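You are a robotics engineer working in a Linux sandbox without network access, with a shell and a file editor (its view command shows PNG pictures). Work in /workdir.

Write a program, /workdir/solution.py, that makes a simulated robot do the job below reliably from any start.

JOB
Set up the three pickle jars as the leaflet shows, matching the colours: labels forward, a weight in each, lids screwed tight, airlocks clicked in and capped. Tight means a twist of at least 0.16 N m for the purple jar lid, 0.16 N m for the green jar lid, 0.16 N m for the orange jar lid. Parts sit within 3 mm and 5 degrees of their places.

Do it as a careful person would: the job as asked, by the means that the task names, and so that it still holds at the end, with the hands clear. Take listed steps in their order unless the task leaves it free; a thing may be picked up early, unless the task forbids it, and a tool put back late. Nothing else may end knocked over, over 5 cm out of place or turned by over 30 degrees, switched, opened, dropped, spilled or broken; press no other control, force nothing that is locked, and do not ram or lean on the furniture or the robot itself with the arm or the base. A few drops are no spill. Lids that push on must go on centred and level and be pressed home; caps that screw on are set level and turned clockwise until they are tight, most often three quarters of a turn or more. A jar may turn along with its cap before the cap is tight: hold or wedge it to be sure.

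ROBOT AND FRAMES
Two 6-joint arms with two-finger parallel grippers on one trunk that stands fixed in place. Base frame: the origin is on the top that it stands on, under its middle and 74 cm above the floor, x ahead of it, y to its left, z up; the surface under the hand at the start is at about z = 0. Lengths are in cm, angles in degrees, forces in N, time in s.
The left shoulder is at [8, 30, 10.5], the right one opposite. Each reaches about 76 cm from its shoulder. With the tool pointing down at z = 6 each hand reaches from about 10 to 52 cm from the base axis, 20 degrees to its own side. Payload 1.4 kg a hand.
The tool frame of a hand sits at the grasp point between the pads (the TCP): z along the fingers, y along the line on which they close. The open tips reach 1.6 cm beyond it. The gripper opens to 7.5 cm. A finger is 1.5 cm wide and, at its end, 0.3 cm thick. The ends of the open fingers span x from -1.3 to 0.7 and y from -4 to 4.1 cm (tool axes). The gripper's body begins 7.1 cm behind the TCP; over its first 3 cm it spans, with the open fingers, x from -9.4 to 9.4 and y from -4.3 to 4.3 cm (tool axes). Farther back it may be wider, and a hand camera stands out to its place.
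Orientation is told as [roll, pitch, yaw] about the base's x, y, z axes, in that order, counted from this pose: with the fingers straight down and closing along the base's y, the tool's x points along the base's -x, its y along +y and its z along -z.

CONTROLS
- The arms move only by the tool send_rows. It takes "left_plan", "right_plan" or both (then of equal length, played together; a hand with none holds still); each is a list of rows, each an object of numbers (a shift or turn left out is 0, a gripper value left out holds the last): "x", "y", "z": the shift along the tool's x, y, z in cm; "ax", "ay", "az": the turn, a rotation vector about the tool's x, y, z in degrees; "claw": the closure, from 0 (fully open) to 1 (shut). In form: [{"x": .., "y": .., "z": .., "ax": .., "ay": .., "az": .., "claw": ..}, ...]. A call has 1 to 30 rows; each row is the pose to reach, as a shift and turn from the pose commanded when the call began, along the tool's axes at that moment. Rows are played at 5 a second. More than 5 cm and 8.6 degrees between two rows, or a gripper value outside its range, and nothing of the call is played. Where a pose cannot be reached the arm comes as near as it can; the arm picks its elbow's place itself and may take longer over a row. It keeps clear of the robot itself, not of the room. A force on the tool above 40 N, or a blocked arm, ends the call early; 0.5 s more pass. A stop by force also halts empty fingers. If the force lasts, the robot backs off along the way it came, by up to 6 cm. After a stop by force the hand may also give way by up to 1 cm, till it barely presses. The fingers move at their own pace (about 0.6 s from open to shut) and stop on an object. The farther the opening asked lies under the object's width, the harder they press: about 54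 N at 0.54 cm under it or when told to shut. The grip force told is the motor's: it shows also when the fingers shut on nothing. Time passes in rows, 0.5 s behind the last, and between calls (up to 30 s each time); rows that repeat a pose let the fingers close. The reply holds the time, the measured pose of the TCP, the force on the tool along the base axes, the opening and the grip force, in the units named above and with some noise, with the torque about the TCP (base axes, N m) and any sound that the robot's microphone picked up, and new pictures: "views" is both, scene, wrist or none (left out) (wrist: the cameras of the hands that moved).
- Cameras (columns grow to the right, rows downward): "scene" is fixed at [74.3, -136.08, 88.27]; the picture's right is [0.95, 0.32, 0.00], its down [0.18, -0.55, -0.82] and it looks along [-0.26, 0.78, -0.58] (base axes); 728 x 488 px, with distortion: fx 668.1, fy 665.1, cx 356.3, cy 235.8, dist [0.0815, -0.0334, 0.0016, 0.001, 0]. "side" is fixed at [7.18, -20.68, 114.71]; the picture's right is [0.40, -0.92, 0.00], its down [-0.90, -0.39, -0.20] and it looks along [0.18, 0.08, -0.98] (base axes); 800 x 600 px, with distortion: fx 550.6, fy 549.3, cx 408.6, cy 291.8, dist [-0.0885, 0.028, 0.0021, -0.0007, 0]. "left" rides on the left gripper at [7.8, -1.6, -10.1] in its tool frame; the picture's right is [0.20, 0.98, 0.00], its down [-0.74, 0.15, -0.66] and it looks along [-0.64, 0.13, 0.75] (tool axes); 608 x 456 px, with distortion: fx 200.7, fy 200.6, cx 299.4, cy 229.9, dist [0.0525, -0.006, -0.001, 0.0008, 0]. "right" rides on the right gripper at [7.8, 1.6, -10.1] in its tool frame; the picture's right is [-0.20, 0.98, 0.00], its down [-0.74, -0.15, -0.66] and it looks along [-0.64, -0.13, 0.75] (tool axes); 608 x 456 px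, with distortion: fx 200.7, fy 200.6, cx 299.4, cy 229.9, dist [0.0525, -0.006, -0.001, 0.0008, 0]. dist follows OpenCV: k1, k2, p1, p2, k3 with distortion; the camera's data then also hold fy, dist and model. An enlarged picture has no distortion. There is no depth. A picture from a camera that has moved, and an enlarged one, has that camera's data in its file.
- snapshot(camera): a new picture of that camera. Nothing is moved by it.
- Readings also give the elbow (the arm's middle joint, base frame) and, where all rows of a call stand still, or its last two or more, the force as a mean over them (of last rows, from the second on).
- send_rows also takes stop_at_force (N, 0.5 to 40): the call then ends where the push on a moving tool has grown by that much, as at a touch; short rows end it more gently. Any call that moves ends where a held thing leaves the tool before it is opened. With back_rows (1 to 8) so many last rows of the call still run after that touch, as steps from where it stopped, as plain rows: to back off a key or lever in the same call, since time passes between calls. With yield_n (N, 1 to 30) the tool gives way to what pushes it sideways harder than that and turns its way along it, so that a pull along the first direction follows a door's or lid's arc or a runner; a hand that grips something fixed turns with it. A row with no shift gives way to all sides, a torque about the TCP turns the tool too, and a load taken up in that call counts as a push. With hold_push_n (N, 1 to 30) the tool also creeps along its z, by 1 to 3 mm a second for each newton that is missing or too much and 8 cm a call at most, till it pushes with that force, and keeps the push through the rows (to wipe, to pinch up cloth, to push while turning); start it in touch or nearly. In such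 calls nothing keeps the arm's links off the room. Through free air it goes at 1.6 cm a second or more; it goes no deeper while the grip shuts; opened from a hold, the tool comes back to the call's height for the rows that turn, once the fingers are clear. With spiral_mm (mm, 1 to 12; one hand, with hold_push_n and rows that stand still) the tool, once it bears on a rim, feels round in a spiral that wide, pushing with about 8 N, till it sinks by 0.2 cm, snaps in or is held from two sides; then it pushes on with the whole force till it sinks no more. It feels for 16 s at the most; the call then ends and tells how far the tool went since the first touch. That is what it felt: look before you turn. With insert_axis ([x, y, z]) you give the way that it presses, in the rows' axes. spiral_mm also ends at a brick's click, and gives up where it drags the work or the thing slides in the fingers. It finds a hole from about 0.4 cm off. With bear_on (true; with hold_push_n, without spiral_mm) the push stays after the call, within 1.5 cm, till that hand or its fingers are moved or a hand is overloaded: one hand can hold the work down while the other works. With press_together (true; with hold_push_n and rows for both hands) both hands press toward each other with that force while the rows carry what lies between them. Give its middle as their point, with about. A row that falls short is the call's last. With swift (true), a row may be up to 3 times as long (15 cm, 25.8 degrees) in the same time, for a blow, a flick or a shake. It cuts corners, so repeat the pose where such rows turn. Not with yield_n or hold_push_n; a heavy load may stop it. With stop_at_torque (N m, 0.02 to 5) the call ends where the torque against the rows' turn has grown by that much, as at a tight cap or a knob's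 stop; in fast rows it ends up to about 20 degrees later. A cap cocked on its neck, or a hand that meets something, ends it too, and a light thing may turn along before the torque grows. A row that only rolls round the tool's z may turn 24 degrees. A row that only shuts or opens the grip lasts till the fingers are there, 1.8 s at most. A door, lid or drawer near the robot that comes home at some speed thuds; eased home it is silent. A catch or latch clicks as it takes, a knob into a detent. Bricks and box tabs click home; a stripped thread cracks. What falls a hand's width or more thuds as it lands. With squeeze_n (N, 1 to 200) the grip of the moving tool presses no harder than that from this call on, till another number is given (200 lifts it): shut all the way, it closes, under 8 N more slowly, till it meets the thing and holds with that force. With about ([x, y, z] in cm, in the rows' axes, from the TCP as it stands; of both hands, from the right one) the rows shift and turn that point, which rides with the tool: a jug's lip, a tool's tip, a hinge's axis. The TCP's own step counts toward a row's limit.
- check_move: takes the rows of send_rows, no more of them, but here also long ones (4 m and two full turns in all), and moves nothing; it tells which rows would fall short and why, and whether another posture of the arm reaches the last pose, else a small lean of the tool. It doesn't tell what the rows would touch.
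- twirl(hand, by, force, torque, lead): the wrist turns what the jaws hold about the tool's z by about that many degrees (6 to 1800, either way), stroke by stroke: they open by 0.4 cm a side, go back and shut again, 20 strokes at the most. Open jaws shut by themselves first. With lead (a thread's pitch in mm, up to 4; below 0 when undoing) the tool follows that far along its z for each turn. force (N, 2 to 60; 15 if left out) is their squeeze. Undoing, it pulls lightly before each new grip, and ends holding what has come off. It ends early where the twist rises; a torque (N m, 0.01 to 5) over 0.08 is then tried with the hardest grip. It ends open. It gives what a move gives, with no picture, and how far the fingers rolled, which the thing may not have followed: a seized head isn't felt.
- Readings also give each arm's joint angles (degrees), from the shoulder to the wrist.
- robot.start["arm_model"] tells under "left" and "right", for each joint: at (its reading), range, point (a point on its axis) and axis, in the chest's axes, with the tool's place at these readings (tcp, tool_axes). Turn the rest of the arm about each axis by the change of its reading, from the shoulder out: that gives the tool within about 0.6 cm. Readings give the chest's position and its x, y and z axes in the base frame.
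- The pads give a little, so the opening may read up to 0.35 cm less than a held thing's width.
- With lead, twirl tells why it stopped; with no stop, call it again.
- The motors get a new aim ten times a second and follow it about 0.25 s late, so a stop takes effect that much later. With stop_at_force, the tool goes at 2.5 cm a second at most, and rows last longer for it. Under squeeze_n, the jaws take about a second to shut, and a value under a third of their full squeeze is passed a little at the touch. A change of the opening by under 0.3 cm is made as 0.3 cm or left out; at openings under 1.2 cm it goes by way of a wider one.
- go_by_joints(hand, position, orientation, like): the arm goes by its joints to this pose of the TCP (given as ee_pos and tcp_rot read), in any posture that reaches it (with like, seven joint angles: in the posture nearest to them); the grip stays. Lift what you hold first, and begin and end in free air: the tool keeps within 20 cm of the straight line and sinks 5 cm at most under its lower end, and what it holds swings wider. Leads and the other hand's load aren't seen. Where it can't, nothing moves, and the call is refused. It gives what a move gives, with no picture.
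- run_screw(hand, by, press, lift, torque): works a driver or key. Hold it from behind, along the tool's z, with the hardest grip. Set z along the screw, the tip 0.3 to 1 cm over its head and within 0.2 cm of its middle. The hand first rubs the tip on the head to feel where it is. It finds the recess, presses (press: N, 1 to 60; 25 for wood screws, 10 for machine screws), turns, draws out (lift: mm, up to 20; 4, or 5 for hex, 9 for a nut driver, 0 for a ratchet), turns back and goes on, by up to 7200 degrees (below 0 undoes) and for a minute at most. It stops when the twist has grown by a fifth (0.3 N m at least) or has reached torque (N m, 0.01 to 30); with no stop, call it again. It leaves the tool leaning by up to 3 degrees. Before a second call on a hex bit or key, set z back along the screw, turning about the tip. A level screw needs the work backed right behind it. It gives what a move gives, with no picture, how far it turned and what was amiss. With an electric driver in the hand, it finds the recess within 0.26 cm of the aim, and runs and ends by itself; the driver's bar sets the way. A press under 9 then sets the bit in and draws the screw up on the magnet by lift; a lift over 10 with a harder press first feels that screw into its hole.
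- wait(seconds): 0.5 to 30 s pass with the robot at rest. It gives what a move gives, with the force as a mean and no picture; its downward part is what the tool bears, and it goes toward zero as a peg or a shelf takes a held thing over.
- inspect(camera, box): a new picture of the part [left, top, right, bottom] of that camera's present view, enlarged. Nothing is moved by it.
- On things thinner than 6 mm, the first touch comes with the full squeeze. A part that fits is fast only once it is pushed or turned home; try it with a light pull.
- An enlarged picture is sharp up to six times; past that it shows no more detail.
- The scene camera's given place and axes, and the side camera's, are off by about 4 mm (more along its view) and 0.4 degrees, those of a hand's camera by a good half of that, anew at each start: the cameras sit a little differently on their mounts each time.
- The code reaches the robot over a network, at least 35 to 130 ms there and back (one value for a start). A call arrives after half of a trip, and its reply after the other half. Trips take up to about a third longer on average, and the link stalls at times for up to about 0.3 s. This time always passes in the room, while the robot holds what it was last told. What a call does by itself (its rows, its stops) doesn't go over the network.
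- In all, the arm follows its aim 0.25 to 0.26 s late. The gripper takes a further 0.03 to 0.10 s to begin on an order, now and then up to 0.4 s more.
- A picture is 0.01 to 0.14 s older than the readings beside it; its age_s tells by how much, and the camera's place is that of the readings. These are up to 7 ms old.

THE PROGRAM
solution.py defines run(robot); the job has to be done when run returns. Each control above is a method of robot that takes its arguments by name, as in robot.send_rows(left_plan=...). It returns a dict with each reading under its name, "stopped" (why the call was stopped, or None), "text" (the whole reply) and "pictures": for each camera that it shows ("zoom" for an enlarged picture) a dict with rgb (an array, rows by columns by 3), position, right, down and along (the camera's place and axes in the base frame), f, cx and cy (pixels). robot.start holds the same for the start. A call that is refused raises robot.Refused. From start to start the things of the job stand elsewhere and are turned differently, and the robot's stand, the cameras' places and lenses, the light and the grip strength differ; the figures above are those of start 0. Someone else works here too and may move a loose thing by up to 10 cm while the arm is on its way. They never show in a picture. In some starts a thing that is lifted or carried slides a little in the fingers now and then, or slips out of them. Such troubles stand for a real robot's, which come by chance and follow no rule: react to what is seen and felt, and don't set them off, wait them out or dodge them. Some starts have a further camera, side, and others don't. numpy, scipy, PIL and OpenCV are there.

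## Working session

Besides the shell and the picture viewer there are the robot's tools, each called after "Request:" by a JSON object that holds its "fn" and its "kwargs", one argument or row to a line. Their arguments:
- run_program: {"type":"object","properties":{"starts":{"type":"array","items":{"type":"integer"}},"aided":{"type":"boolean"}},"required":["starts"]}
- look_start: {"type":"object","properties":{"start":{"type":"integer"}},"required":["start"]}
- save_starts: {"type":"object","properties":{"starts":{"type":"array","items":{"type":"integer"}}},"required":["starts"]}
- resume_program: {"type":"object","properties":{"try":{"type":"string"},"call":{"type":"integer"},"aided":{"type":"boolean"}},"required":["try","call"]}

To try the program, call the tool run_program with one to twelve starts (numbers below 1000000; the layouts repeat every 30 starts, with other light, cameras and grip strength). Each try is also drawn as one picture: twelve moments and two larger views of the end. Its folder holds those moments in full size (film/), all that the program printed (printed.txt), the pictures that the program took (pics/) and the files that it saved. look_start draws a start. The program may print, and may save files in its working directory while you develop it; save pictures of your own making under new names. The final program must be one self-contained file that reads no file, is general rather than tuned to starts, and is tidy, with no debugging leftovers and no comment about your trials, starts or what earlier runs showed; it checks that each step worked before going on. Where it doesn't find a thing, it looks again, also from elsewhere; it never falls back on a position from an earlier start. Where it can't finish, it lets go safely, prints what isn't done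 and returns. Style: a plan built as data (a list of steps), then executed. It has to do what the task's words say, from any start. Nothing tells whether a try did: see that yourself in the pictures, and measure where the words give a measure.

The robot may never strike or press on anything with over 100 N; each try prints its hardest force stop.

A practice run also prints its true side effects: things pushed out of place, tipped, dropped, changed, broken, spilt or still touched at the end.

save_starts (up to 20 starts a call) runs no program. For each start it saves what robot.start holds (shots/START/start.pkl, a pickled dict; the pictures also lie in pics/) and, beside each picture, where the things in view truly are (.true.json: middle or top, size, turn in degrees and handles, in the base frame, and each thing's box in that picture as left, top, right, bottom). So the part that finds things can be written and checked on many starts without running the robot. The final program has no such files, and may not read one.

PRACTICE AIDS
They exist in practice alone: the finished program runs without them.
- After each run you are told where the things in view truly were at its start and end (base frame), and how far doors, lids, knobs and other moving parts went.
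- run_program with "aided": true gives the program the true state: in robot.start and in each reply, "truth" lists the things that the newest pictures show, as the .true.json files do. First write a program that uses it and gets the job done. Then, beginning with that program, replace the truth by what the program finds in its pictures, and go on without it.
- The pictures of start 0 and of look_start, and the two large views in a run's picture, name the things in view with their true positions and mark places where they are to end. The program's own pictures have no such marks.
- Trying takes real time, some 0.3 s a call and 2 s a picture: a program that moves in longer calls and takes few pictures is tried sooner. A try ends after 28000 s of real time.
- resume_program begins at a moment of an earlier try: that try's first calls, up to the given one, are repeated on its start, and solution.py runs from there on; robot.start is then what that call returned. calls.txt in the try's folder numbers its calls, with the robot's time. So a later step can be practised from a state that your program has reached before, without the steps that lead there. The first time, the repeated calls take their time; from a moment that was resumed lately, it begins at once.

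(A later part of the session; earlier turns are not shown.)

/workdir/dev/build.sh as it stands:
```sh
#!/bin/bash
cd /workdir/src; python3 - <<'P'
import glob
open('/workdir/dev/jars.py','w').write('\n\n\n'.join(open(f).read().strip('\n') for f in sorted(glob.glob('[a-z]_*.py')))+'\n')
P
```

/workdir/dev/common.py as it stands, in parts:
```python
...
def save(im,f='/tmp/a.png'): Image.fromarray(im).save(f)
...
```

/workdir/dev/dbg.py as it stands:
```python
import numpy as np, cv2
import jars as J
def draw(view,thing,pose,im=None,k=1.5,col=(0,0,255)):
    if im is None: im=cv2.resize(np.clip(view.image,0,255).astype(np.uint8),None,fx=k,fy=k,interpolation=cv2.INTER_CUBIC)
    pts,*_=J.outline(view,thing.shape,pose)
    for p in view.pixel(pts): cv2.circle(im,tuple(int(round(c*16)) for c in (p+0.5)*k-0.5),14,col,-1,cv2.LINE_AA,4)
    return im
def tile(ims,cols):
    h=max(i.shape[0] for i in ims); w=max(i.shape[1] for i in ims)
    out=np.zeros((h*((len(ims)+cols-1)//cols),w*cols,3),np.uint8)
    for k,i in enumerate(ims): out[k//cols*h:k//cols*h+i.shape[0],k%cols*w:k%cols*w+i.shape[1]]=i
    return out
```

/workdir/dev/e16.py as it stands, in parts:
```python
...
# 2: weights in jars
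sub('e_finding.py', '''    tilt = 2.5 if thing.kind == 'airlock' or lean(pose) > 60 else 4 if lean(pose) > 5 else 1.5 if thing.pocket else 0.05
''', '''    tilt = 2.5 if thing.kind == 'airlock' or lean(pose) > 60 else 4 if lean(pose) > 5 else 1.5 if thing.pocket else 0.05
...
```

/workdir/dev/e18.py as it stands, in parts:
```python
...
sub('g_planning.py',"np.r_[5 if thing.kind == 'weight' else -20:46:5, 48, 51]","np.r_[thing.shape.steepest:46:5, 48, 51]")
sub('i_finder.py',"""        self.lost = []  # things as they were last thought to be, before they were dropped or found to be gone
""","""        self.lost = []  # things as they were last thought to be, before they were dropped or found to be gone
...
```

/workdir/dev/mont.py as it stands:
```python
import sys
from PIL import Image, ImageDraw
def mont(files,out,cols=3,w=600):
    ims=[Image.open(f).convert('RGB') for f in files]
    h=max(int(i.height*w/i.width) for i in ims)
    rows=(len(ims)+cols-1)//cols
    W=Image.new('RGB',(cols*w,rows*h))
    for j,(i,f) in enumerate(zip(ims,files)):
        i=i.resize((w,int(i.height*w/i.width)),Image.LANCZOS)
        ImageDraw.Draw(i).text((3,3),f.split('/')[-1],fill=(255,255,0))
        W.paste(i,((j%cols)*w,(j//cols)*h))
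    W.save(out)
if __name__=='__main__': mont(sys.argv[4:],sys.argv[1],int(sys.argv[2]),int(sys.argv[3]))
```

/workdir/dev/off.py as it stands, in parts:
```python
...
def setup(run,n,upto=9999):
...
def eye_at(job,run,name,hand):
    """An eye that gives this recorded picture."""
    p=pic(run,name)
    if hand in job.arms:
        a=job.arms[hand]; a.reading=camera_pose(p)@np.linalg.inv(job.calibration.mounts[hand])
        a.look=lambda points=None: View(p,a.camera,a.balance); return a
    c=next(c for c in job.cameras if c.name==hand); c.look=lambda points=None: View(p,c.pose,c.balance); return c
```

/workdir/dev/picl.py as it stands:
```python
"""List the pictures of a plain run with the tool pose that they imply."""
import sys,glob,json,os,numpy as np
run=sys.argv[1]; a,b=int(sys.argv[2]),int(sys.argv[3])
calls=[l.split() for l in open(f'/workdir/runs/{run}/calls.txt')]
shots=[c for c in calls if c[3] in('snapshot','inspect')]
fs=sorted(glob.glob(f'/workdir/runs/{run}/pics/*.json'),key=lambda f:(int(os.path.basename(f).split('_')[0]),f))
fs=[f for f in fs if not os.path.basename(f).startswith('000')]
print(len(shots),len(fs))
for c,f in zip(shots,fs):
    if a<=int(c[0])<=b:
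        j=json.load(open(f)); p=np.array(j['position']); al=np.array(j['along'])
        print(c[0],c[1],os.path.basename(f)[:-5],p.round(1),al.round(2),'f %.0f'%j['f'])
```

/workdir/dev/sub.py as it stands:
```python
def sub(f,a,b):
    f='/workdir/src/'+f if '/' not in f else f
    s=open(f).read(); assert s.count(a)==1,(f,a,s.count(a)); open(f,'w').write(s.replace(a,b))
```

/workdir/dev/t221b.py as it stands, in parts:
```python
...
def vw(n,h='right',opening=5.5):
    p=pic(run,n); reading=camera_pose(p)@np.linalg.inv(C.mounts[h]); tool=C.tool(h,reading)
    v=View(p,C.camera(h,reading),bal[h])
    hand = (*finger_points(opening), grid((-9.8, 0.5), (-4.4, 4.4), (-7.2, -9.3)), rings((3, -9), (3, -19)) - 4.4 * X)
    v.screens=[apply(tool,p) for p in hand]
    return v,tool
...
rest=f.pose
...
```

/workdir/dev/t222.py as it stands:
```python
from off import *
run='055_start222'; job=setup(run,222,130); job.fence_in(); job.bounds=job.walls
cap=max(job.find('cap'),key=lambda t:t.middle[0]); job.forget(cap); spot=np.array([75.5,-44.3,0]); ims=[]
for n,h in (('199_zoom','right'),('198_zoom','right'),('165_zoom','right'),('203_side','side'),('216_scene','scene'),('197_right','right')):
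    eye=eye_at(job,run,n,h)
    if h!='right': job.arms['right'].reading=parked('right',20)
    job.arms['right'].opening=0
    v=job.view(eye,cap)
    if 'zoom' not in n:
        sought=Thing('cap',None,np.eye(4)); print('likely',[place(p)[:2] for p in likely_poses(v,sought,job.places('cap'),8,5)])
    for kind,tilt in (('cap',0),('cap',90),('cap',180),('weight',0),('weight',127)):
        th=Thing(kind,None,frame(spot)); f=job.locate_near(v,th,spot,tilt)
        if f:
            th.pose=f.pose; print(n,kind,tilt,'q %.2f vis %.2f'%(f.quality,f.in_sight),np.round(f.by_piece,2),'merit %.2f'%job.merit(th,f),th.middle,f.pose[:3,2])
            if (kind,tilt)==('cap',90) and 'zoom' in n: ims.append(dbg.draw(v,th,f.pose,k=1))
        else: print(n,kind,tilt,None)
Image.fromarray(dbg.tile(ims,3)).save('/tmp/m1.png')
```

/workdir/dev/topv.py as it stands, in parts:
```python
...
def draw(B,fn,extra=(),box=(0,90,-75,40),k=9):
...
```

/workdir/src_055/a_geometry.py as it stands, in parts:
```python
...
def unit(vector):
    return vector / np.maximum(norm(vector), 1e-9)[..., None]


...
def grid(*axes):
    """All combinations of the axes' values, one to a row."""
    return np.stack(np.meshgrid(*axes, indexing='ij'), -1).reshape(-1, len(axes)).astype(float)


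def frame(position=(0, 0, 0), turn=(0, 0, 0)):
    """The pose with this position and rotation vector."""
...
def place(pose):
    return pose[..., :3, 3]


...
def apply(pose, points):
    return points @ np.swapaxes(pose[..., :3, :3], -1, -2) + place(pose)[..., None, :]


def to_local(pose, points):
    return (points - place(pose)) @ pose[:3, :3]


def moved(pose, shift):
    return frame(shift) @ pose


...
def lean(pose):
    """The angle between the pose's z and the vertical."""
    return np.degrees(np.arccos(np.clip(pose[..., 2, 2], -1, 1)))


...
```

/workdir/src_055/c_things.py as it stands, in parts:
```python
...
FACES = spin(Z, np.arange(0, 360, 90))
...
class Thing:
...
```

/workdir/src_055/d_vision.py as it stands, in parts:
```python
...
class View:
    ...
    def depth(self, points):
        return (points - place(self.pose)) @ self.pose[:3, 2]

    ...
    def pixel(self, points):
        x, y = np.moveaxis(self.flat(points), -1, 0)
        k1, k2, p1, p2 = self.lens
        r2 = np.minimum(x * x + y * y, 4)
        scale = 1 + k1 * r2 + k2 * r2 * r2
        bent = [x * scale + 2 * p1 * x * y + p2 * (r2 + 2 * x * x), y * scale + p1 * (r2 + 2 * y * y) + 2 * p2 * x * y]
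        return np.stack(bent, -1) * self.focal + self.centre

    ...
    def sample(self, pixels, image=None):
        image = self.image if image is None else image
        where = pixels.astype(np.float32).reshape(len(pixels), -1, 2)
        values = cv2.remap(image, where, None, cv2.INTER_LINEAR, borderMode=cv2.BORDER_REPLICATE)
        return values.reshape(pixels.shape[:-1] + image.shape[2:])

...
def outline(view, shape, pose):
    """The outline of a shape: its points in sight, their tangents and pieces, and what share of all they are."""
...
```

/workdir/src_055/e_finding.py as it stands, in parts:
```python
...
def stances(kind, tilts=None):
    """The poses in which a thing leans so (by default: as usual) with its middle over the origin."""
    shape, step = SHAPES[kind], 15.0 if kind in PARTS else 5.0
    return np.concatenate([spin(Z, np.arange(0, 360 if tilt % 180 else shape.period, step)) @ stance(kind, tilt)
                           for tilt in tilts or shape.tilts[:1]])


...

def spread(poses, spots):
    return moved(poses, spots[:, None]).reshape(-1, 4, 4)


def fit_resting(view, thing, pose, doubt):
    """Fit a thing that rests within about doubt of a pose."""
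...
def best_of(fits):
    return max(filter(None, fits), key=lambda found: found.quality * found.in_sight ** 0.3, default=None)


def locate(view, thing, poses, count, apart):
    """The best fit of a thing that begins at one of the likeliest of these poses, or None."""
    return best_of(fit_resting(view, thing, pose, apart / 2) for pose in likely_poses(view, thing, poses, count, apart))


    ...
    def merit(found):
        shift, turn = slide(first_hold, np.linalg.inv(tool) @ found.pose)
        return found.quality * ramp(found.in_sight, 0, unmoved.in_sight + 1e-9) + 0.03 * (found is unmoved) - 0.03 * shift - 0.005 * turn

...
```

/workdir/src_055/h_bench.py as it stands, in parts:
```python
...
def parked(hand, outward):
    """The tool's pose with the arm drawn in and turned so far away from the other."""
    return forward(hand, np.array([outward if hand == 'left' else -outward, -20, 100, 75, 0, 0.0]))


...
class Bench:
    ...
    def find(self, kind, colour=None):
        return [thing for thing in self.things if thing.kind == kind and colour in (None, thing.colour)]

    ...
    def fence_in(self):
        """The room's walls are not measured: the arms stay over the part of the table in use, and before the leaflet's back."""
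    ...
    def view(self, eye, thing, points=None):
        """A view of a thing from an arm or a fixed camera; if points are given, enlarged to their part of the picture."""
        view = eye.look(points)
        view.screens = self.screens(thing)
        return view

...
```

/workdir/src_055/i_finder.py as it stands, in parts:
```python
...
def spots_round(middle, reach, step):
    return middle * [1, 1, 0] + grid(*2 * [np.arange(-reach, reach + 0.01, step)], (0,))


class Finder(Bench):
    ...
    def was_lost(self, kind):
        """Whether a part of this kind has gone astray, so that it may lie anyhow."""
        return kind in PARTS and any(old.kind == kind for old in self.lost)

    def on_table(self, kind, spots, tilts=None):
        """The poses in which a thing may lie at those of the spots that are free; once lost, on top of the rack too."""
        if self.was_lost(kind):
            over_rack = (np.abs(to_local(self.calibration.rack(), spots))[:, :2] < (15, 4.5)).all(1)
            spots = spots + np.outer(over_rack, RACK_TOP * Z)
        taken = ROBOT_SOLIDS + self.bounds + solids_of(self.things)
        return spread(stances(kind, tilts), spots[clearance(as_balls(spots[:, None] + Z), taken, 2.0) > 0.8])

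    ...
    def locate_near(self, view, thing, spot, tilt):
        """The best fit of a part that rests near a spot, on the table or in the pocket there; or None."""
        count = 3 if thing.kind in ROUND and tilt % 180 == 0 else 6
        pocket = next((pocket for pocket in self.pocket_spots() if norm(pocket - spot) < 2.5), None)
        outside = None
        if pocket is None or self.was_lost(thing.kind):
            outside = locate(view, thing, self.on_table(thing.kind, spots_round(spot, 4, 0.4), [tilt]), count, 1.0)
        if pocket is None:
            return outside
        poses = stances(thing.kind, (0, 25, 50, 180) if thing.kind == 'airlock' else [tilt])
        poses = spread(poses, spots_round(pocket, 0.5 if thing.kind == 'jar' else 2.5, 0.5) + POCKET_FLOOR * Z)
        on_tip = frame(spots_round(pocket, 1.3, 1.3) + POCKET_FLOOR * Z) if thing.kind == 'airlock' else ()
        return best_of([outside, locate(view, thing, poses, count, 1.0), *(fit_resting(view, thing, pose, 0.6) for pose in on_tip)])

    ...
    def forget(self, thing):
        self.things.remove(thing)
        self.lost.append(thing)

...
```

View /tmp/m1.png

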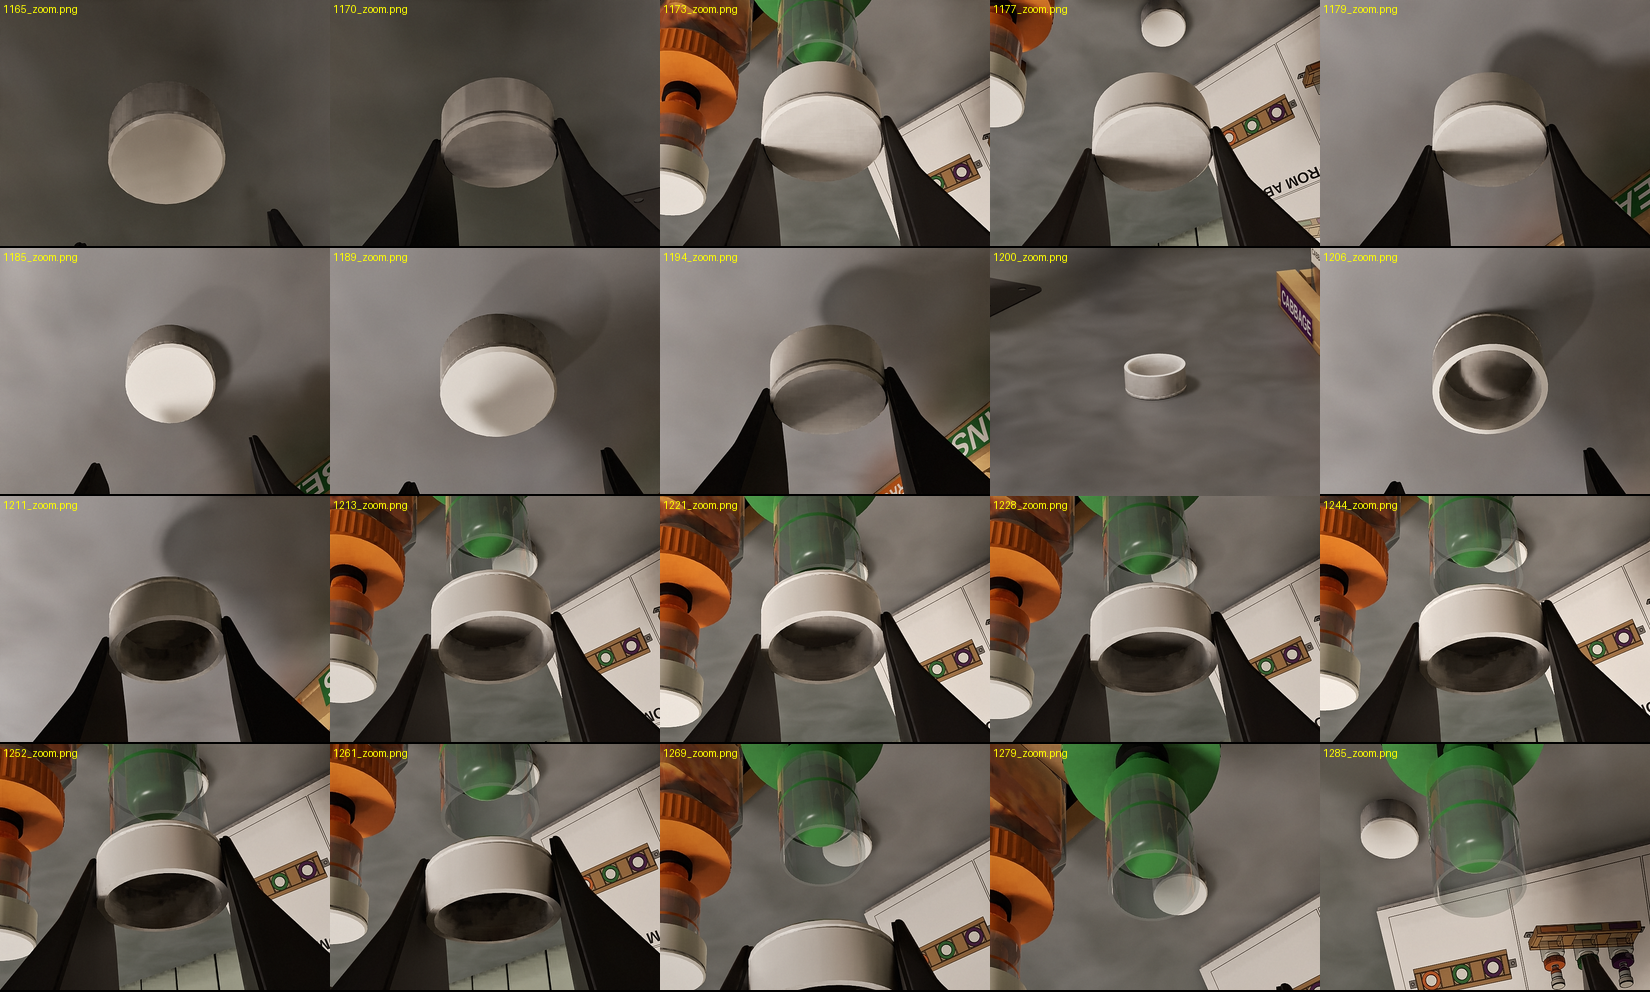

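View /workdir/runs/055_start218/film.png

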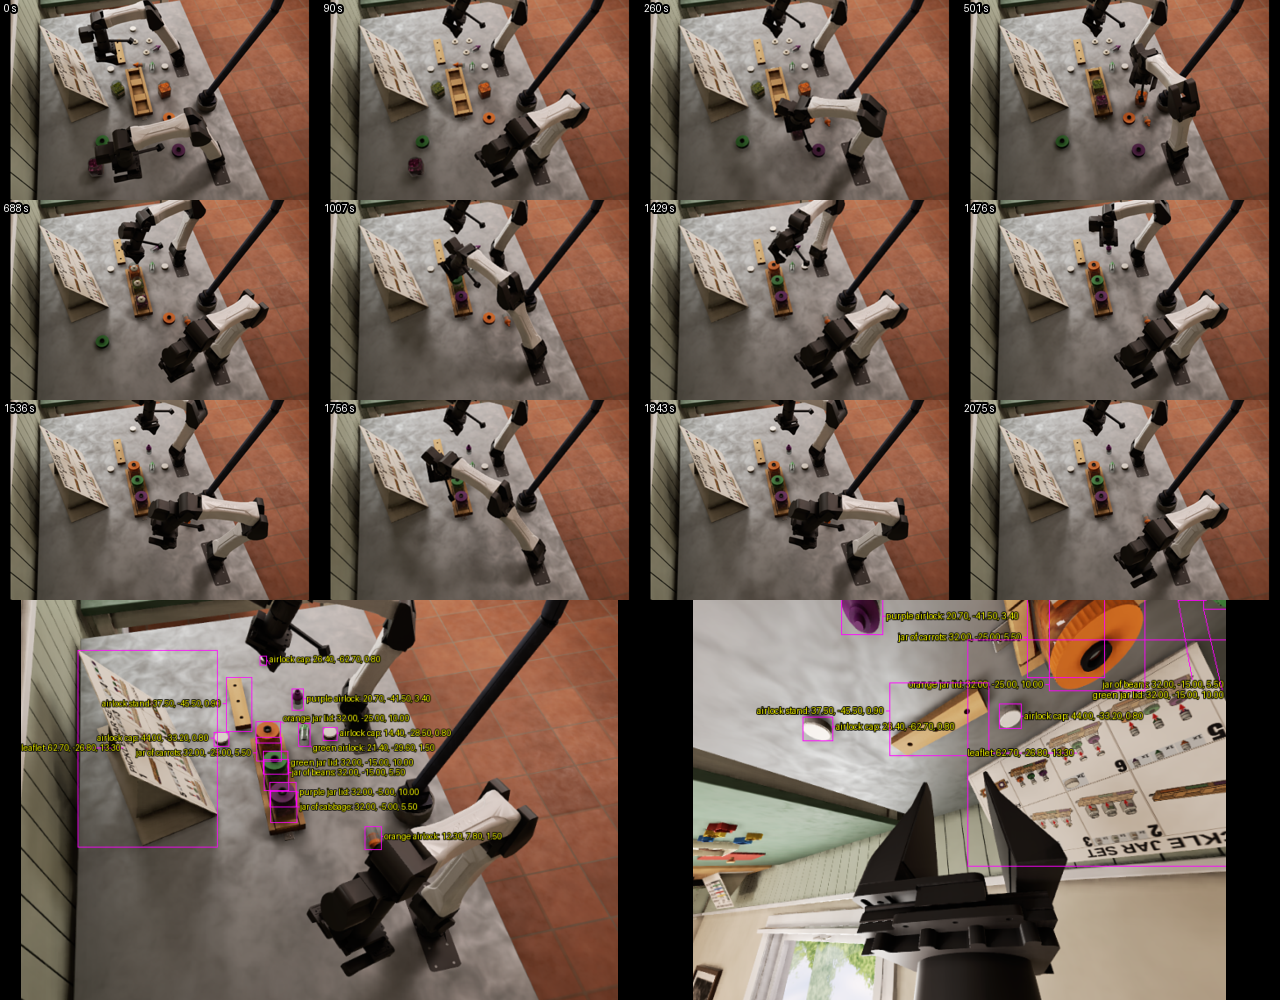

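```bash
cd /workdir && wc -l runs/055_start218/calls.txt; python dev/picl.py 055_start218 560 1000 | grep -v "f 2[0-9][0-9][0-9]\|f [34][0-9][0-9][0-9]" | awk '{printf "%s %s %s %s %s %s; ", $1,$2,$3,$4,$5,$6}' | cut -c1-6500
```

```text
1319 runs/055_start218/calls.txt
617 617    ; 560 883.2 603_left [24.6 -5.1 19.3]; 561 883.4 604_zoom [24.6 -5.1 19.3]; 564 886.3 607_zoom [24.9 -5. 17.9]; 565 887.3 608_left [24.9 -5. 17.9]; 566 887.5 609_zoom [24.9 -5. 17.9]; 567 888.2 610_zoom [24.9 -4.9 17.9]; 574 895.7 617_zoom [25.1 -5. 18.4]; 575 896.7 618_left [25.1 -5. 18.4]; 576 896.9 619_zoom [25.1 -5. 18.4]; 581 900.8 624_zoom [25. -4.9 17.9]; 582 901.8 625_left [25. -4.9 17.8]; 583 902.0 626_zoom [25. -4.9 17.8]; 585 903.6 628_zoom [25. -5. 17.9]; 593 912.1 637_zoom [25.1 -5. 18.3]; 594 913.2 638_left [25.1 -5. 18.3]; 595 913.4 639_zoom [25.1 -5. 18.3]; 598 915.8 642_zoom [25.2 -5. 18.1]; 599 916.7 643_left [25.2 -5. 18.1]; 600 916.9 644_zoom [25.2 -5. 18.1]; 608 923.2 652_zoom [25.3 -4.9 18.; 619 934.0 663_zoom [25.3 -5. 18.4]; 620 934.9 664_left [25.3 -5. 18.4]; 621 935.1 665_zoom [25.3 -5. 18.4]; 624 937.6 668_zoom [24.9 -4.8 17.8]; 625 938.6 669_left [24.9 -4.8 17.8]; 626 938.7 670_zoom [24.9 -4.8 17.8]; 629 941.1 673_zoom [24.7 -4.9 17.9]; 636 948.9 680_zoom [24.8 -5. 18.4]; 637 949.9 681_left [24.8 -5. 18.4]; 638 950.1 682_zoom [24.8 -5. 18.4]; 642 953.4 686_zoom [25.1 -4.6 17.9]; 643 954.4 687_left [25.1 -4.6 17.9]; 644 954.5 688_zoom [25.1 -4.6 17.9]; 648 957.6 693_zoom [25.2 -4.6 17.9]; 655 965.2 700_zoom [25.3 -4.6 18.5]; 656 966.1 701_left [25.3 -4.6 18.5]; 657 966.3 702_zoom [25.3 -4.6 18.5]; 661 969.5 706_zoom [24.9 -5. 17.8]; 662 970.5 707_left [24.9 -5. 17.8]; 663 970.6 708_zoom [24.9 -5. 17.8]; 667 973.8 712_zoom [24.9 -5.1 18.1]; 678 984.6 723_zoom [24.8 -5.1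 18.3]; 679 985.5 724_left [24.8 -5.1 18.3]; 680 985.7 725_zoom [24.8 -5.1 18.3]; 683 988.3 728_zoom [24.8 -4.7 18.; 684 989.2 729_left [24.8 -4.7 18.; 685 989.3 730_zoom [24.8 -4.7 18.; 689 992.6 734_zoom [25. -4.5 17.8]; 698 1001.8 743_zoom [25.1 -4.7 18.3]; 699 1002.8 744_left [25.1 -4.7 18.3]; 700 1002.9 745_zoom [25.1 -4.7 18.3]; 703 1005.6 748_zoom [25.2 -5. 17.9]; 704 1006.6 749_left [25.2 -5. 17.9]; 705 1006.8 751_zoom [25.2 -5. 17.9]; 707 1008.4 753_zoom [25.2 -5. 18.; 715 1016.9 761_zoom [25.2 -5.1 18.2]; 718 1020.4 764_zoom [24.8 -4.4 23.2]; 721 1026.1 767_zoom [13.1 -1.8 9.9]; 727 1035.0 773_zoom [13.2 -2.2 10.7]; 729 1037.1 775_side [ 4.2 -22.2; 730 1037.4 776_scene [ 41. 68.6; 735 1053.8 781_zoom [ 11.7 -17.9; 737 1055.5 783_zoom [ 12. -18.; 742 1062.6 788_zoom [ 12.2 -17.9; 744 1066.8 790_zoom [ 21.8 -18.3; 745 1067.9 791_right [ 21.8 -18.3; 746 1068.0 792_zoom [ 21.8 -18.3; 750 1071.6 796_zoom [ 21.8 -18.2; 751 1072.8 797_right [ 21.8 -18.2; 752 1073.0 798_zoom [ 21.8 -18.2; 753 1073.8 799_zoom [ 21.8 -18.2; 762 1084.3 808_zoom [ 21.9 -18.1; 764 1086.2 810_zoom [ 20.1 -19.2; 817 1220.2 866_right [ 29.8 -25.6; 818 1220.4 867_zoom [ 29.8 -25.6; 819 1221.5 868_side [ 4.2 -22.2; 820 1222.0 869_scene [ 41. 68.6; 823 1227.8 872_zoom [14.8 -3.3 14.; 826 1230.2 875_zoom [14.6 -3.6 13.8]; 833 1239.0 882_zoom [14.5 -3.4 12.7]; 835 1245.8 884_zoom [ 21.3 -26.8; 836 1246.8 885_right [ 21.4 -26.8; 837 1247.0 886_zoom [ 21.4 -26.8; 839 1249.0 888_zoom [ 21.3 -26.9; 840 1249.9 889_right [ 21.3 -26.9; 841 1250.1 890_zoom [ 21.3 -26.9; 843 1251.6 892_zoom [ 21.3 -26.9; 853 1262.4 902_zoom [ 21.4 -26.8; 855 1264.5 904_zoom [ 19.1 -25.4; 904 1391.3 955_right [ 26.2 -34.7; 905 1391.5 956_zoom [ 26.2 -34.7; 907 1398.8 958_zoom [14.7 -1.9 16.6]; 909 1405.8 960_zoom [ 25.5 -20.;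 911 1413.1 962_zoom [15.7 -8. 16.5]; 913 1420.8 964_zoom [ 26. -30.8; 916 1430.3 968_zoom [ 18.8 -13.2; 918 1438.4 970_zoom [ 20.7 -38.3; 919 1440.2 971_side [ 4.2 -22.2; 920 1440.5 972_scene [ 41. 68.6; 923 1445.6 975_zoom [ 12.8 -42.6; 925 1447.5 977_zoom [ 12.4 -42.7; 930 1454.9 982_zoom [ 12.6 -43.; 935 1460.5 987_side [ 4.2 -22.2; 938 1462.9 990_scene [ 41. 68.6; 940 1465.1 992_side [ 4.2 -22.2; 941 1465.4 993_scene [ 41. 68.6; 944 1469.9 996_zoom [ 17.7 -46.5; 948 1474.3 1000_side [ 4.2 -22.2; 950 1475.9 1002_scene [ 41. 68.6; 953 1480.4 1005_left [17.2 31.8 27.5]; 954 1481.0 1006_right [ 17.7 -46.4; 955 1481.7 1007_zoom [ 17.7 -46.4; 958 1489.4 1010_side [ 4.2 -22.2; 960 1492.8 1012_scene [ 41. 68.6; 964 1495.4 1016_left [17.2 31.8 27.5]; 965 1496.0 1017_right [ 15.8 -25.1; 966 1496.6 1018_zoom [ 15.8 -25.1; 967 1497.5 1019_zoom [ 15.8 -25.1; 969 1499.9 1021_side [ 4.2 -22.2; 971 1503.6 1023_scene [ 41. 68.6; 972 1504.3 1024_left [17.2 31.8 27.5]; 973 1504.9 1025_right [ 12. -20.2; 974 1505.5 1026_zoom [ 12. -20.2; 975 1506.7 1027_zoom [ 12. -20.2; 977 1510.8 1029_side [ 4.2 -22.2; 979 1512.3 1031_scene [ 41. 68.6; 982 1516.0 1034_left [17.2 31.8 27.5]; 983 1516.6 1035_right [ 16.3 -32.3; 984 1517.2 1036_zoom [ 16.3 -32.3; 985 1518.8 1037_zoom [ 16.3 -32.3; 987 1522.4 1039_zoom [ 12.1 -34.5; 989 1528.0 1041_zoom [ 7.7 -45.7; 991 1533.0 1043_side [ 4.2 -22.2; 995 1535.8 1047_scene [ 41. 68.6; 997 1538.0 1049_left [16.5 25.4 27.6]; 998 1538.7 1050_zoom [16.5 25.4 27.6]; 999 1539.7 1051_zoom [16.5 25.4 27.6]; 1000 1540.8 1052_right [ 7.7 -45.7; 
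```

```bash
cd /workdir/runs/055_start218/pics && python ../../../dev/mont.py /tmp/m1.png 4 400 977_zoom.png 982_zoom.png 996_zoom.png 1007_zoom.png 1039_zoom.png 1041_zoom.png 610_zoom.png 652_zoom.png 712_zoom.png 753_zoom.png 761_zoom.png 764_zoom.png 2>&1; python /workdir/dev/picl.py 055_start218 930 955
```

```text
617 617
930 1454.9 982_zoom [ 12.6 -43.   17.6] [ 0.37  0.02 -0.93] f 522
935 1460.5 987_side [  4.2 -22.2 111.8] [ 0.27  0.09 -0.96] f 561
936 1461.2 988_zoom [  4.2 -22.2 111.8] [ 0.27  0.09 -0.96] f 3281
937 1462.1 989_zoom [  4.2 -22.2 111.8] [ 0.27  0.09 -0.96] f 3287
938 1462.9 990_scene [ 41.   68.6 116.3] [-0.13 -0.56 -0.82] f 668
939 1463.6 991_zoom [ 41.   68.6 116.3] [-0.13 -0.56 -0.82] f 3917
940 1465.1 992_side [  4.2 -22.2 111.8] [ 0.27  0.09 -0.96] f 561
941 1465.4 993_scene [ 41.   68.6 116.3] [-0.13 -0.56 -0.82] f 668
944 1469.9 996_zoom [ 17.7 -46.5  19.4] [ 0.24  0.36 -0.9 ] f 582
948 1474.3 1000_side [  4.2 -22.2 111.8] [ 0.27  0.09 -0.96] f 561
949 1475.0 1001_zoom [  4.2 -22.2 111.8] [ 0.27  0.09 -0.96] f 3281
950 1475.9 1002_scene [ 41.   68.6 116.3] [-0.13 -0.56 -0.82] f 668
951 1476.7 1003_zoom [ 41.   68.6 116.3] [-0.13 -0.56 -0.82] f 3917
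952 1478.5 1004_zoom [ 41.   68.6 116.3] [-0.13 -0.56 -0.82] f 3910
953 1480.4 1005_left [17.2 31.8 27.5] [ 0.78  0.44 -0.45] f 201
954 1481.0 1006_right [ 17.7 -46.4  24.9] [ 0.24  0.36 -0.9 ] f 201
955 1481.7 1007_zoom [ 17.7 -46.4  24.9] [ 0.24  0.36 -0.9 ] f 598
```

View /tmp/m1.png

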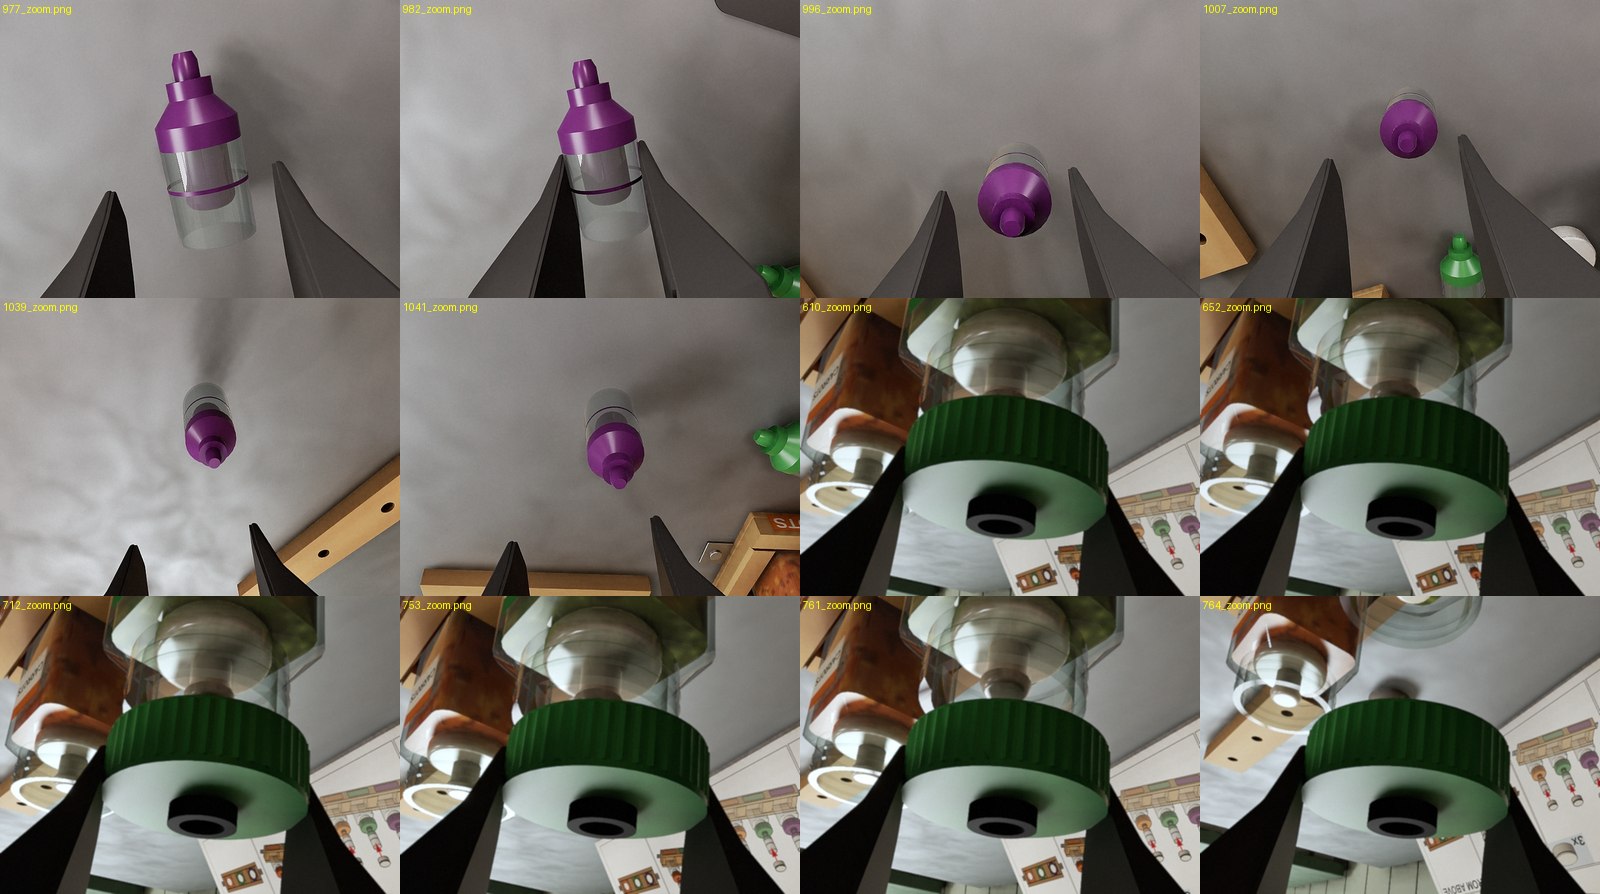

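```bash
cd /workdir/dev && cat > t221d.py <<'E'
exec(open('t221b.py').read().split("for n in '301")[0])
import time
from scipy.optimize import minimize
def speckles(view,poses,patch):
    grey=np.log(view.image.sum(-1)+30)
    s=0.08*view.focal[0]/11
    grey=cv2.GaussianBlur(grey,(0,0),s)-cv2.GaussianBlur(grey,(0,0),5*s)
    val=view.sample(view.pixel(apply(poses,patch)),grey)
    return unit(val-val.mean(-1,keepdims=True))
v0,t0=vw('295_zoom',opening=7.5)
face=FACES[np.argmax([(to_local(rest,place(v0.pose))@(-F[:3,1])) for F in FACES])]
patch=apply(face,grid(np.linspace(-1.9,1.9,20),(-2.6,),np.linspace(0.8,5.6,25)))
ref=speckles(v0,rest[None],patch)[0]
v1,t1=vw('301_zoom')
for name,ref in (('rest',ref),('lifted',speckles(v1,(t1@first)[None],patch)[0])):
  print(name)
  for n in '301_zoom 304_zoom 310_zoom 315_zoom 325_zoom 339_zoom 384_zoom 421_zoom 438_zoom 448_zoom'.split():
    v,tool=vw(n); pads=tool@frame(Z); t=time.time()
    best=np.zeros(6)
    for span in (1,0.3,0.1):
        s=best+span*grid(np.linspace(-1.2,1.2,13),(-0.15,0,0.15),np.linspace(-1.2,1.2,13),(0,),np.linspace(-20,20,11),(0,))
        poses=pads@frame(s[:,:3],s[:,3:])@frame(-Z)@first
        ncc=speckles(v,poses,patch)@ref; best=s[ncc.argmax()]; P=poses[ncc.argmax()]
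    print(n,'ncc %.2f'%ncc.max(),best,'foot',place(P),'lean %.1f'%lean(P),P[:3,2],'%.1fs'%(time.time()-t))
E
OMP_NUM_THREADS=1 python t221d.py
```

```text
tool [23.9   4.31 12.74] 39.79603016189881
0.6538265195242285 [np.float64(0.43115834397593966), np.float64(0.758482658639882), np.float64(0.8217625950027742), np.float64(0.0), np.float64(0.0), np.float64(0.0), np.float64(0.08601626486662751)] [24.41  4.75  0.02] 59.020121691594454
hold [-0.23 -0.    1.  ] [23.66  4.26  8.45]
rest
301_zoom ncc 0.55 [ 0.08 -0.12 -0.52  0.   -0.4   0.  ] foot [23.99  4.58  3.37] lean 0.4 [-0.   -0.01  1.  ] 0.9s
304_zoom ncc 0.73 [ 0.12 -0.1  -0.62  0.   -0.4   0.  ] foot [54.39 -1.34  4.59] lean 1.0 [-0.02 -0.    1.  ] 0.7s
310_zoom ncc 0.72 [ 0.1  -0.1  -0.58  0.   -0.4   0.  ] foot [54.56 -1.49  3.51] lean 2.3 [-0.04 -0.    1.  ] 0.7s
315_zoom ncc 0.73 [ 0.1 -0.1 -0.6  0.  -0.4  0. ] foot [54.41 -1.59  3.67] lean 1.6 [-0.03  0.    1.  ] 0.7s
325_zoom ncc 0.74 [ 0.1  -0.1  -0.58  0.    0.4   0.  ] foot [54.07 -1.67  3.9 ] lean 0.5 [-0.01  0.    1.  ] 0.6s
339_zoom ncc 0.74 [ 0.08 -0.1  -0.52  0.    1.2   0.  ] foot [54.15 -1.83  3.93] lean 0.3 [0.01 0.   1.  ] 0.6s
384_zoom ncc 0.74 [ 0.08 -0.09 -0.5   0.    2.    0.  ] foot [53.61 -1.77  3.98] lean 1.0 [ 0.02 -0.    1.  ] 0.7s
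421_zoom ncc 0.74 [ 0.08 -0.09 -0.52  0.    2.    0.  ] foot [53.83 -1.95  4.11] lean 0.8 [ 0.01 -0.    1.  ] 0.6s
438_zoom ncc 0.73 [ 0.08 -0.09 -0.5   0.    2.    0.  ] foot [53.82 -1.5   3.93] lean 1.0 [ 0.02 -0.    1.  ] 0.6s
448_zoom ncc 0.75 [ 0.1  -0.09 -0.56  0.    2.    0.  ] foot [54.55 -1.87  3.56] lean 0.2 [ 0. -0.  1.] 0.7s
lifted
301_zoom ncc 1.00 [0. 0. 0. 0. 0. 0.] foot [24.07  4.95  3.02] lean 0.0 [ 0. -0.  1.] 0.6s
304_zoom ncc 0.75 [ 0.04  0.01 -0.12  0.   -1.2   0.  ] foot [54.83 -1.23  4.25] lean 1.8 [-0.03 -0.    1.  ] 0.6s
310_zoom ncc 0.74 [ 0.04  0.03 -0.18  0.   -1.6   0.  ] foot [54.96 -1.36  3.26] lean 3.5 [-0.06 -0.    1.  ] 0.6s
315_zoom ncc 0.74 [ 0.02  0.01 -0.1   0.   -1.2   0.  ] foot [54.86 -1.47  3.35] lean 2.4 [-0.04  0.    1.  ] 0.6s
325_zoom ncc 0.73 [ 0.02  0.01 -0.08  0.   -0.4   0.  ] foot [54.51 -1.56  3.57] lean 1.3 [-0.02  0.    1.  ] 0.6s
339_zoom ncc 0.74 [ 0.02  0.03 -0.12  0.   -0.4   0.  ] foot [54.58 -1.7   3.66] lean 1.3 [-0.02  0.    1.  ] 0.7s
384_zoom ncc 0.73 [ 0.    0.03 -0.06  0.    0.8   0.  ] foot [54.05 -1.65  3.7 ] lean 0.2 [-0. -0.  1.] 0.6s
421_zoom ncc 0.73 [ 0.    0.03 -0.04  0.    1.2   0.  ] foot [54.26 -1.84  3.79] lean 0.0 [ 0. -0.  1.] 0.6s
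438_zoom ncc 0.72 [ 0.    0.03 -0.04  0.    1.2   0.  ] foot [54.24 -1.37  3.63] lean 0.3 [ 0. -0.  1.] 0.6s
448_zoom ncc 0.73 [ 0.02  0.03 -0.1   0.    0.8   0.  ] foot [55.   -1.75  3.27] lean 1.1 [-0.02 -0.    1.  ] 0.7s
```

```bash
cd /workdir && cp -r src src_055b 2>/dev/null; cat dev/sub.py; cat > dev/e20.py <<'E'
from sub import sub
sub('e_finding','''def spread(poses, spots):''','''def outlined_poses(view, thing, poses, shifts, count):
    """Those of the poses, each with its best shift, whose outlines run most along edges of any kind."""
    down, across = np.gradient(np.log(view.image.sum(-1) + 60))
    doubled = (across + 1j * down) ** 2  # the same for an edge from dark to light as from light to dark
    doubled /= np.abs(doubled) + 0.012 ** 2
    blur = 0.15 * view.focal[0] / view.depth(place(poses[0]))
    edges = cv2.GaussianBlur(np.float32(np.stack([doubled.real, doubled.imag], -1)), (0, 0), blur)
    scores = np.zeros((len(poses), len(shifts)))
    for pose, score in zip(poses, scores):
        points, tangents, _, _ = outline(view, thing.shape, pose)
        if len(points):
            along = unit(view.pixel(points + 0.01 * tangents) - view.pixel(points)) @ [1, 1j]
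            score[:] = -(view.sample(view.pixel(points + shifts[:, None]), edges) @ [1, 1j] / along ** 2).real.mean(1)
    return moved(poses, shifts[scores.argmax(1)])[np.argsort(-scores.max(1))[:count]]


def spread(poses, spots):''')
sub('i_finder','''        if pocket is None or self.was_lost(thing.kind):
            outside = locate(view, thing, self.on_table(thing.kind, spots_round(spot, 4, 0.4), [tilt]), count, 1.0)
''','''        if pocket is None or self.was_lost(thing.kind):
            outside = locate(view, thing, self.on_table(thing.kind, spots_round(spot, 4, 0.4), [tilt]), count, 1.0)
        if self.was_lost(thing.kind):  # a part that has fallen over may be no brighter than the table
            poses = outlined_poses(view, thing, moved(stances(thing.kind, [tilt]), spot), spots_round(0 * Z, 4, 0.3), 3)
            outside = best_of([outside, *(fit_resting(view, thing, pose, 0.4) for pose in poses)])
''')
E
cd dev && python e20.py && bash build.sh && OMP_NUM_THREADS=1 python t222.py 2>&1 | grep -v likely | tail -50
cat > t219.py <<'E'
from off import *
run='055_start219'; job=setup(run,219,140); job.fence_in(); job.bounds=job.walls
cap=job.find('cap')[0]; job.forget(cap); job.things=job.find('rack')+job.find('leaflet'); ims=[]
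for n,h in (('1200_zoom','side'),('1204_zoom','right'),('1206_zoom','right'),('1185_zoom','right'),('1189_zoom','right'),('1165_zoom','right'),('1131_zoom','right')):
    eye=eye_at(job,run,n,h)
    if h!='right': job.arms['right'].reading=parked('right',20)
    v=job.view(eye,cap); ray=v.pose[:3,:3]@np.r_[(v.size/2-v.centre)/v.focal,1]; spot=(place(v.pose)-ray*(place(v.pose)[2]-.8)/ray[2])*[1,1,0]
    for kind,tilt in (('cap',0),('cap',90),('cap',180),('weight',0),('weight',127)):
        th=Thing(kind,None,frame(spot)); f=job.locate_near(v,th,spot,tilt)
        if f:
            th.pose=f.pose; print(n,kind,tilt,'q %.2f vis %.2f'%(f.quality,f.in_sight),np.round(f.by_piece,2),'merit %.2f'%job.merit(th,f),th.middle,f.pose[:3,2])
            if (kind,tilt)==('cap',180): ims.append(dbg.draw(v,th,f.pose,k=1))
        else: print(n,kind,tilt,None)
Image.fromarray(dbg.tile(ims[:3],3)).save('/tmp/m2.png')
E
OMP_NUM_THREADS=1 python t219.py | tail -36
```

```text
def sub(f,a,b):
    f='/workdir/src/'+f if '/' not in f else f
    s=open(f).read(); assert s.count(a)==1,(f,a,s.count(a)); open(f,'w').write(s.replace(a,b))
   0.04   0.05   0.15  -0.11   0.02  40.35 -23.34 135.55]
1200_zoom cap 0 q 0.78 vis 1.00 [0.8  0.76 0.  ] merit 0.29 [ 27.51 -32.82   0.84] [ 0. -0.  1.]
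1200_zoom cap 90 q 0.30 vis 1.00 [0.33 0.27 0.  ] merit -0.30 [ 28.09 -33.64   1.86] [ 0.56 -0.83 -0.05]
1200_zoom cap 180 q 0.75 vis 1.00 [0.85 0.   0.61] merit 0.10 [ 27.35 -32.6    0.69] [-0.  0. -1.]
1200_zoom weight 0 q 0.48 vis 1.00 [0.66 0.04] merit -0.16 [ 27.1  -32.23   0.91] [-0.  0.  1.]
1200_zoom weight 127 q 0.50 vis 1.00 [0.67 0.11] merit -0.21 [ 29.1  -34.82   1.37] [ 0.61 -0.6  -0.52]
1204_zoom cap 0 None
1204_zoom cap 90 q 0.27 vis 1.00 [0.27 0.   0.  ] merit -0.45 [ 24.52 -30.91   2.03] [-0.49 -0.87  0.02]
1204_zoom cap 180 None
1204_zoom weight 0 None
1204_zoom weight 127 q 0.16 vis 1.00 [0.22 0.  ] merit -0.44 [ 30.53 -31.47   1.93] [ 0.06  0.79 -0.61]
1206_zoom cap 0 q 0.08 vis 1.00 [0.09 0.07 0.  ] merit -0.41 [ 24.02 -33.76   0.7 ] [-0. -0.  1.]
1206_zoom cap 90 q 0.19 vis 0.85 [0.29 0.   0.07] merit -0.45 [ 31.02 -31.78   1.66] [ 0.19 -0.98  0.  ]
1206_zoom cap 180 q 0.09 vis 0.95 [0.1  0.   0.06] merit -0.51 [ 23.94 -33.72   0.7 ] [ 0.01  0.01 -1.  ]
1206_zoom weight 0 None
1206_zoom weight 127 q 0.21 vis 0.86 [0.26 0.1 ] merit -0.37 [ 30.84 -31.24   1.68] [ 0.15  0.78 -0.61]
1185_zoom cap 0 q 0.80 vis 1.00 [0.9  0.68 0.  ] merit 0.26 [ 27.91 -32.05   0.79] [ 0. -0.  1.]
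1185_zoom cap 90 q 0.53 vis 1.00 [0.61 0.43 0.  ] merit -0.10 [ 28.35 -32.2    0.34] [-0.98  0.2   0.01]
1185_zoom cap 180 q 0.54 vis 1.00 [0.91 0.   0.  ] merit -0.31 [ 27.88 -32.04   0.72] [-0.02  0.   -1.  ]
1185_zoom weight 0 q 0.60 vis 1.00 [0.79 0.19] merit -0.03 [ 28.45 -32.16   1.03] [ 0. -0.  1.]
1185_zoom weight 127 q 0.49 vis 1.00 [0.69 0.  ] merit -0.27 [ 27.84 -31.88   1.  ] [ 0.7   0.29 -0.65]
1189_zoom cap 0 q 0.78 vis 1.00 [0.9  0.62 0.  ] merit 0.22 [ 27.91 -32.17   0.74] [ 0. -0.  1.]
1189_zoom cap 90 q 0.61 vis 1.00 [0.37 0.93 0.  ] merit 0.19 [ 28.17 -32.23   1.61] [-0.95  0.31  0.09]
1189_zoom cap 180 q 0.55 vis 1.00 [0.92 0.   0.  ] merit -0.31 [ 27.88 -32.15   0.68] [ 0.   -0.01 -1.  ]
1189_zoom weight 0 q 0.47 vis 1.00 [0.67 0.02] merit -0.17 [ 28.85 -32.44   0.81] [0. 0. 1.]
1189_zoom weight 127 q 0.43 vis 1.00 [0.42 0.46] merit -0.07 [ 27.27 -31.9    0.96] [-0.88  0.35 -0.33]
1165_zoom cap 0 q 0.74 vis 1.00 [0.91 0.51 0.  ] merit 0.15 [12.25  7.98  1.44] [0. 0. 1.]
1165_zoom cap 90 q 0.62 vis 1.00 [0.38 0.95 0.  ] merit 0.20 [12.35  8.24  2.26] [-0.34 -0.94  0.08]
1165_zoom cap 180 q 0.55 vis 1.00 [0.92 0.   0.  ] merit -0.31 [12.24  7.98  1.34] [-0.01  0.02 -1.  ]
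1165_zoom weight 0 q 0.57 vis 1.00 [0.79 0.03] merit -0.12 [12.52  8.76  1.68] [0. 0. 1.]
1165_zoom weight 127 q 0.42 vis 1.00 [0.52 0.17] merit -0.22 [11.87  8.42  0.89] [-0.44  0.63 -0.64]
1131_zoom cap 0 q 0.81 vis 1.00 [0.9  0.68 0.  ] merit 0.20 [ 26.87 -40.68   0.77] [ 0. -0.  1.]
1131_zoom cap 90 q 0.23 vis 1.00 [0.23 0.   0.  ] merit -0.47 [ 27.83 -40.05   1.65] [ 0.52  0.86 -0.02]
1131_zoom cap 180 q 0.55 vis 1.00 [0.92 0.   0.  ] merit -0.31 [ 26.86 -40.66   0.69] [ 0.   -0.02 -1.  ]
1131_zoom weight 0 q 0.48 vis 1.00 [0.68 0.02] merit -0.17 [ 27.76 -41.33   0.86] [ 0. -0.  1.]
1131_zoom weight 127 q 0.31 vis 1.00 [0.37 0.15] merit -0.29 [ 26.71 -40.88   2.  ] [ 0.18 -0.72 -0.67]Traceback (most recent call last):
  File "/workdir/dev/e20.py", line 2, in <module>
    sub('e_finding','''def spread(poses, spots):''','''def outlined_poses(view, thing, poses, shifts, count):
    ~~~^^^^^^^^^^^^^^^^^^^^^^^^^^^^^^^^^^^^^^^^^^^^^^^^^^^^^^^^^^^^^^^^^^^^^^^^^^^^^^^^^^^^^^^^^^^^^^^^^^^^^^
        """Those of the poses, each with its best shift, whose outlines run most along edges of any kind."""
        ^^^^^^^^^^^^^^^^^^^^^^^^^^^^^^^^^^^^^^^^^^^^^^^^^^^^^^^^^^^^^^^^^^^^^^^^^^^^^^^^^^^^^^^^^^^^^^^^^^^^
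    ...<13 lines>...
    
    
    def spread(poses, spots):''')
    ^^^^^^^^^^^^^^^^^^^^^^^^^^^^^
  File "/workdir/dev/sub.py", line 3, in sub
    s=open(f).read(); assert s.count(a)==1,(f,a,s.count(a)); open(f,'w').write(s.replace(a,b))
      ~~~~^^^
FileNotFoundError: [Errno 2] No such file or directory: '/workdir/src/e_finding'
```

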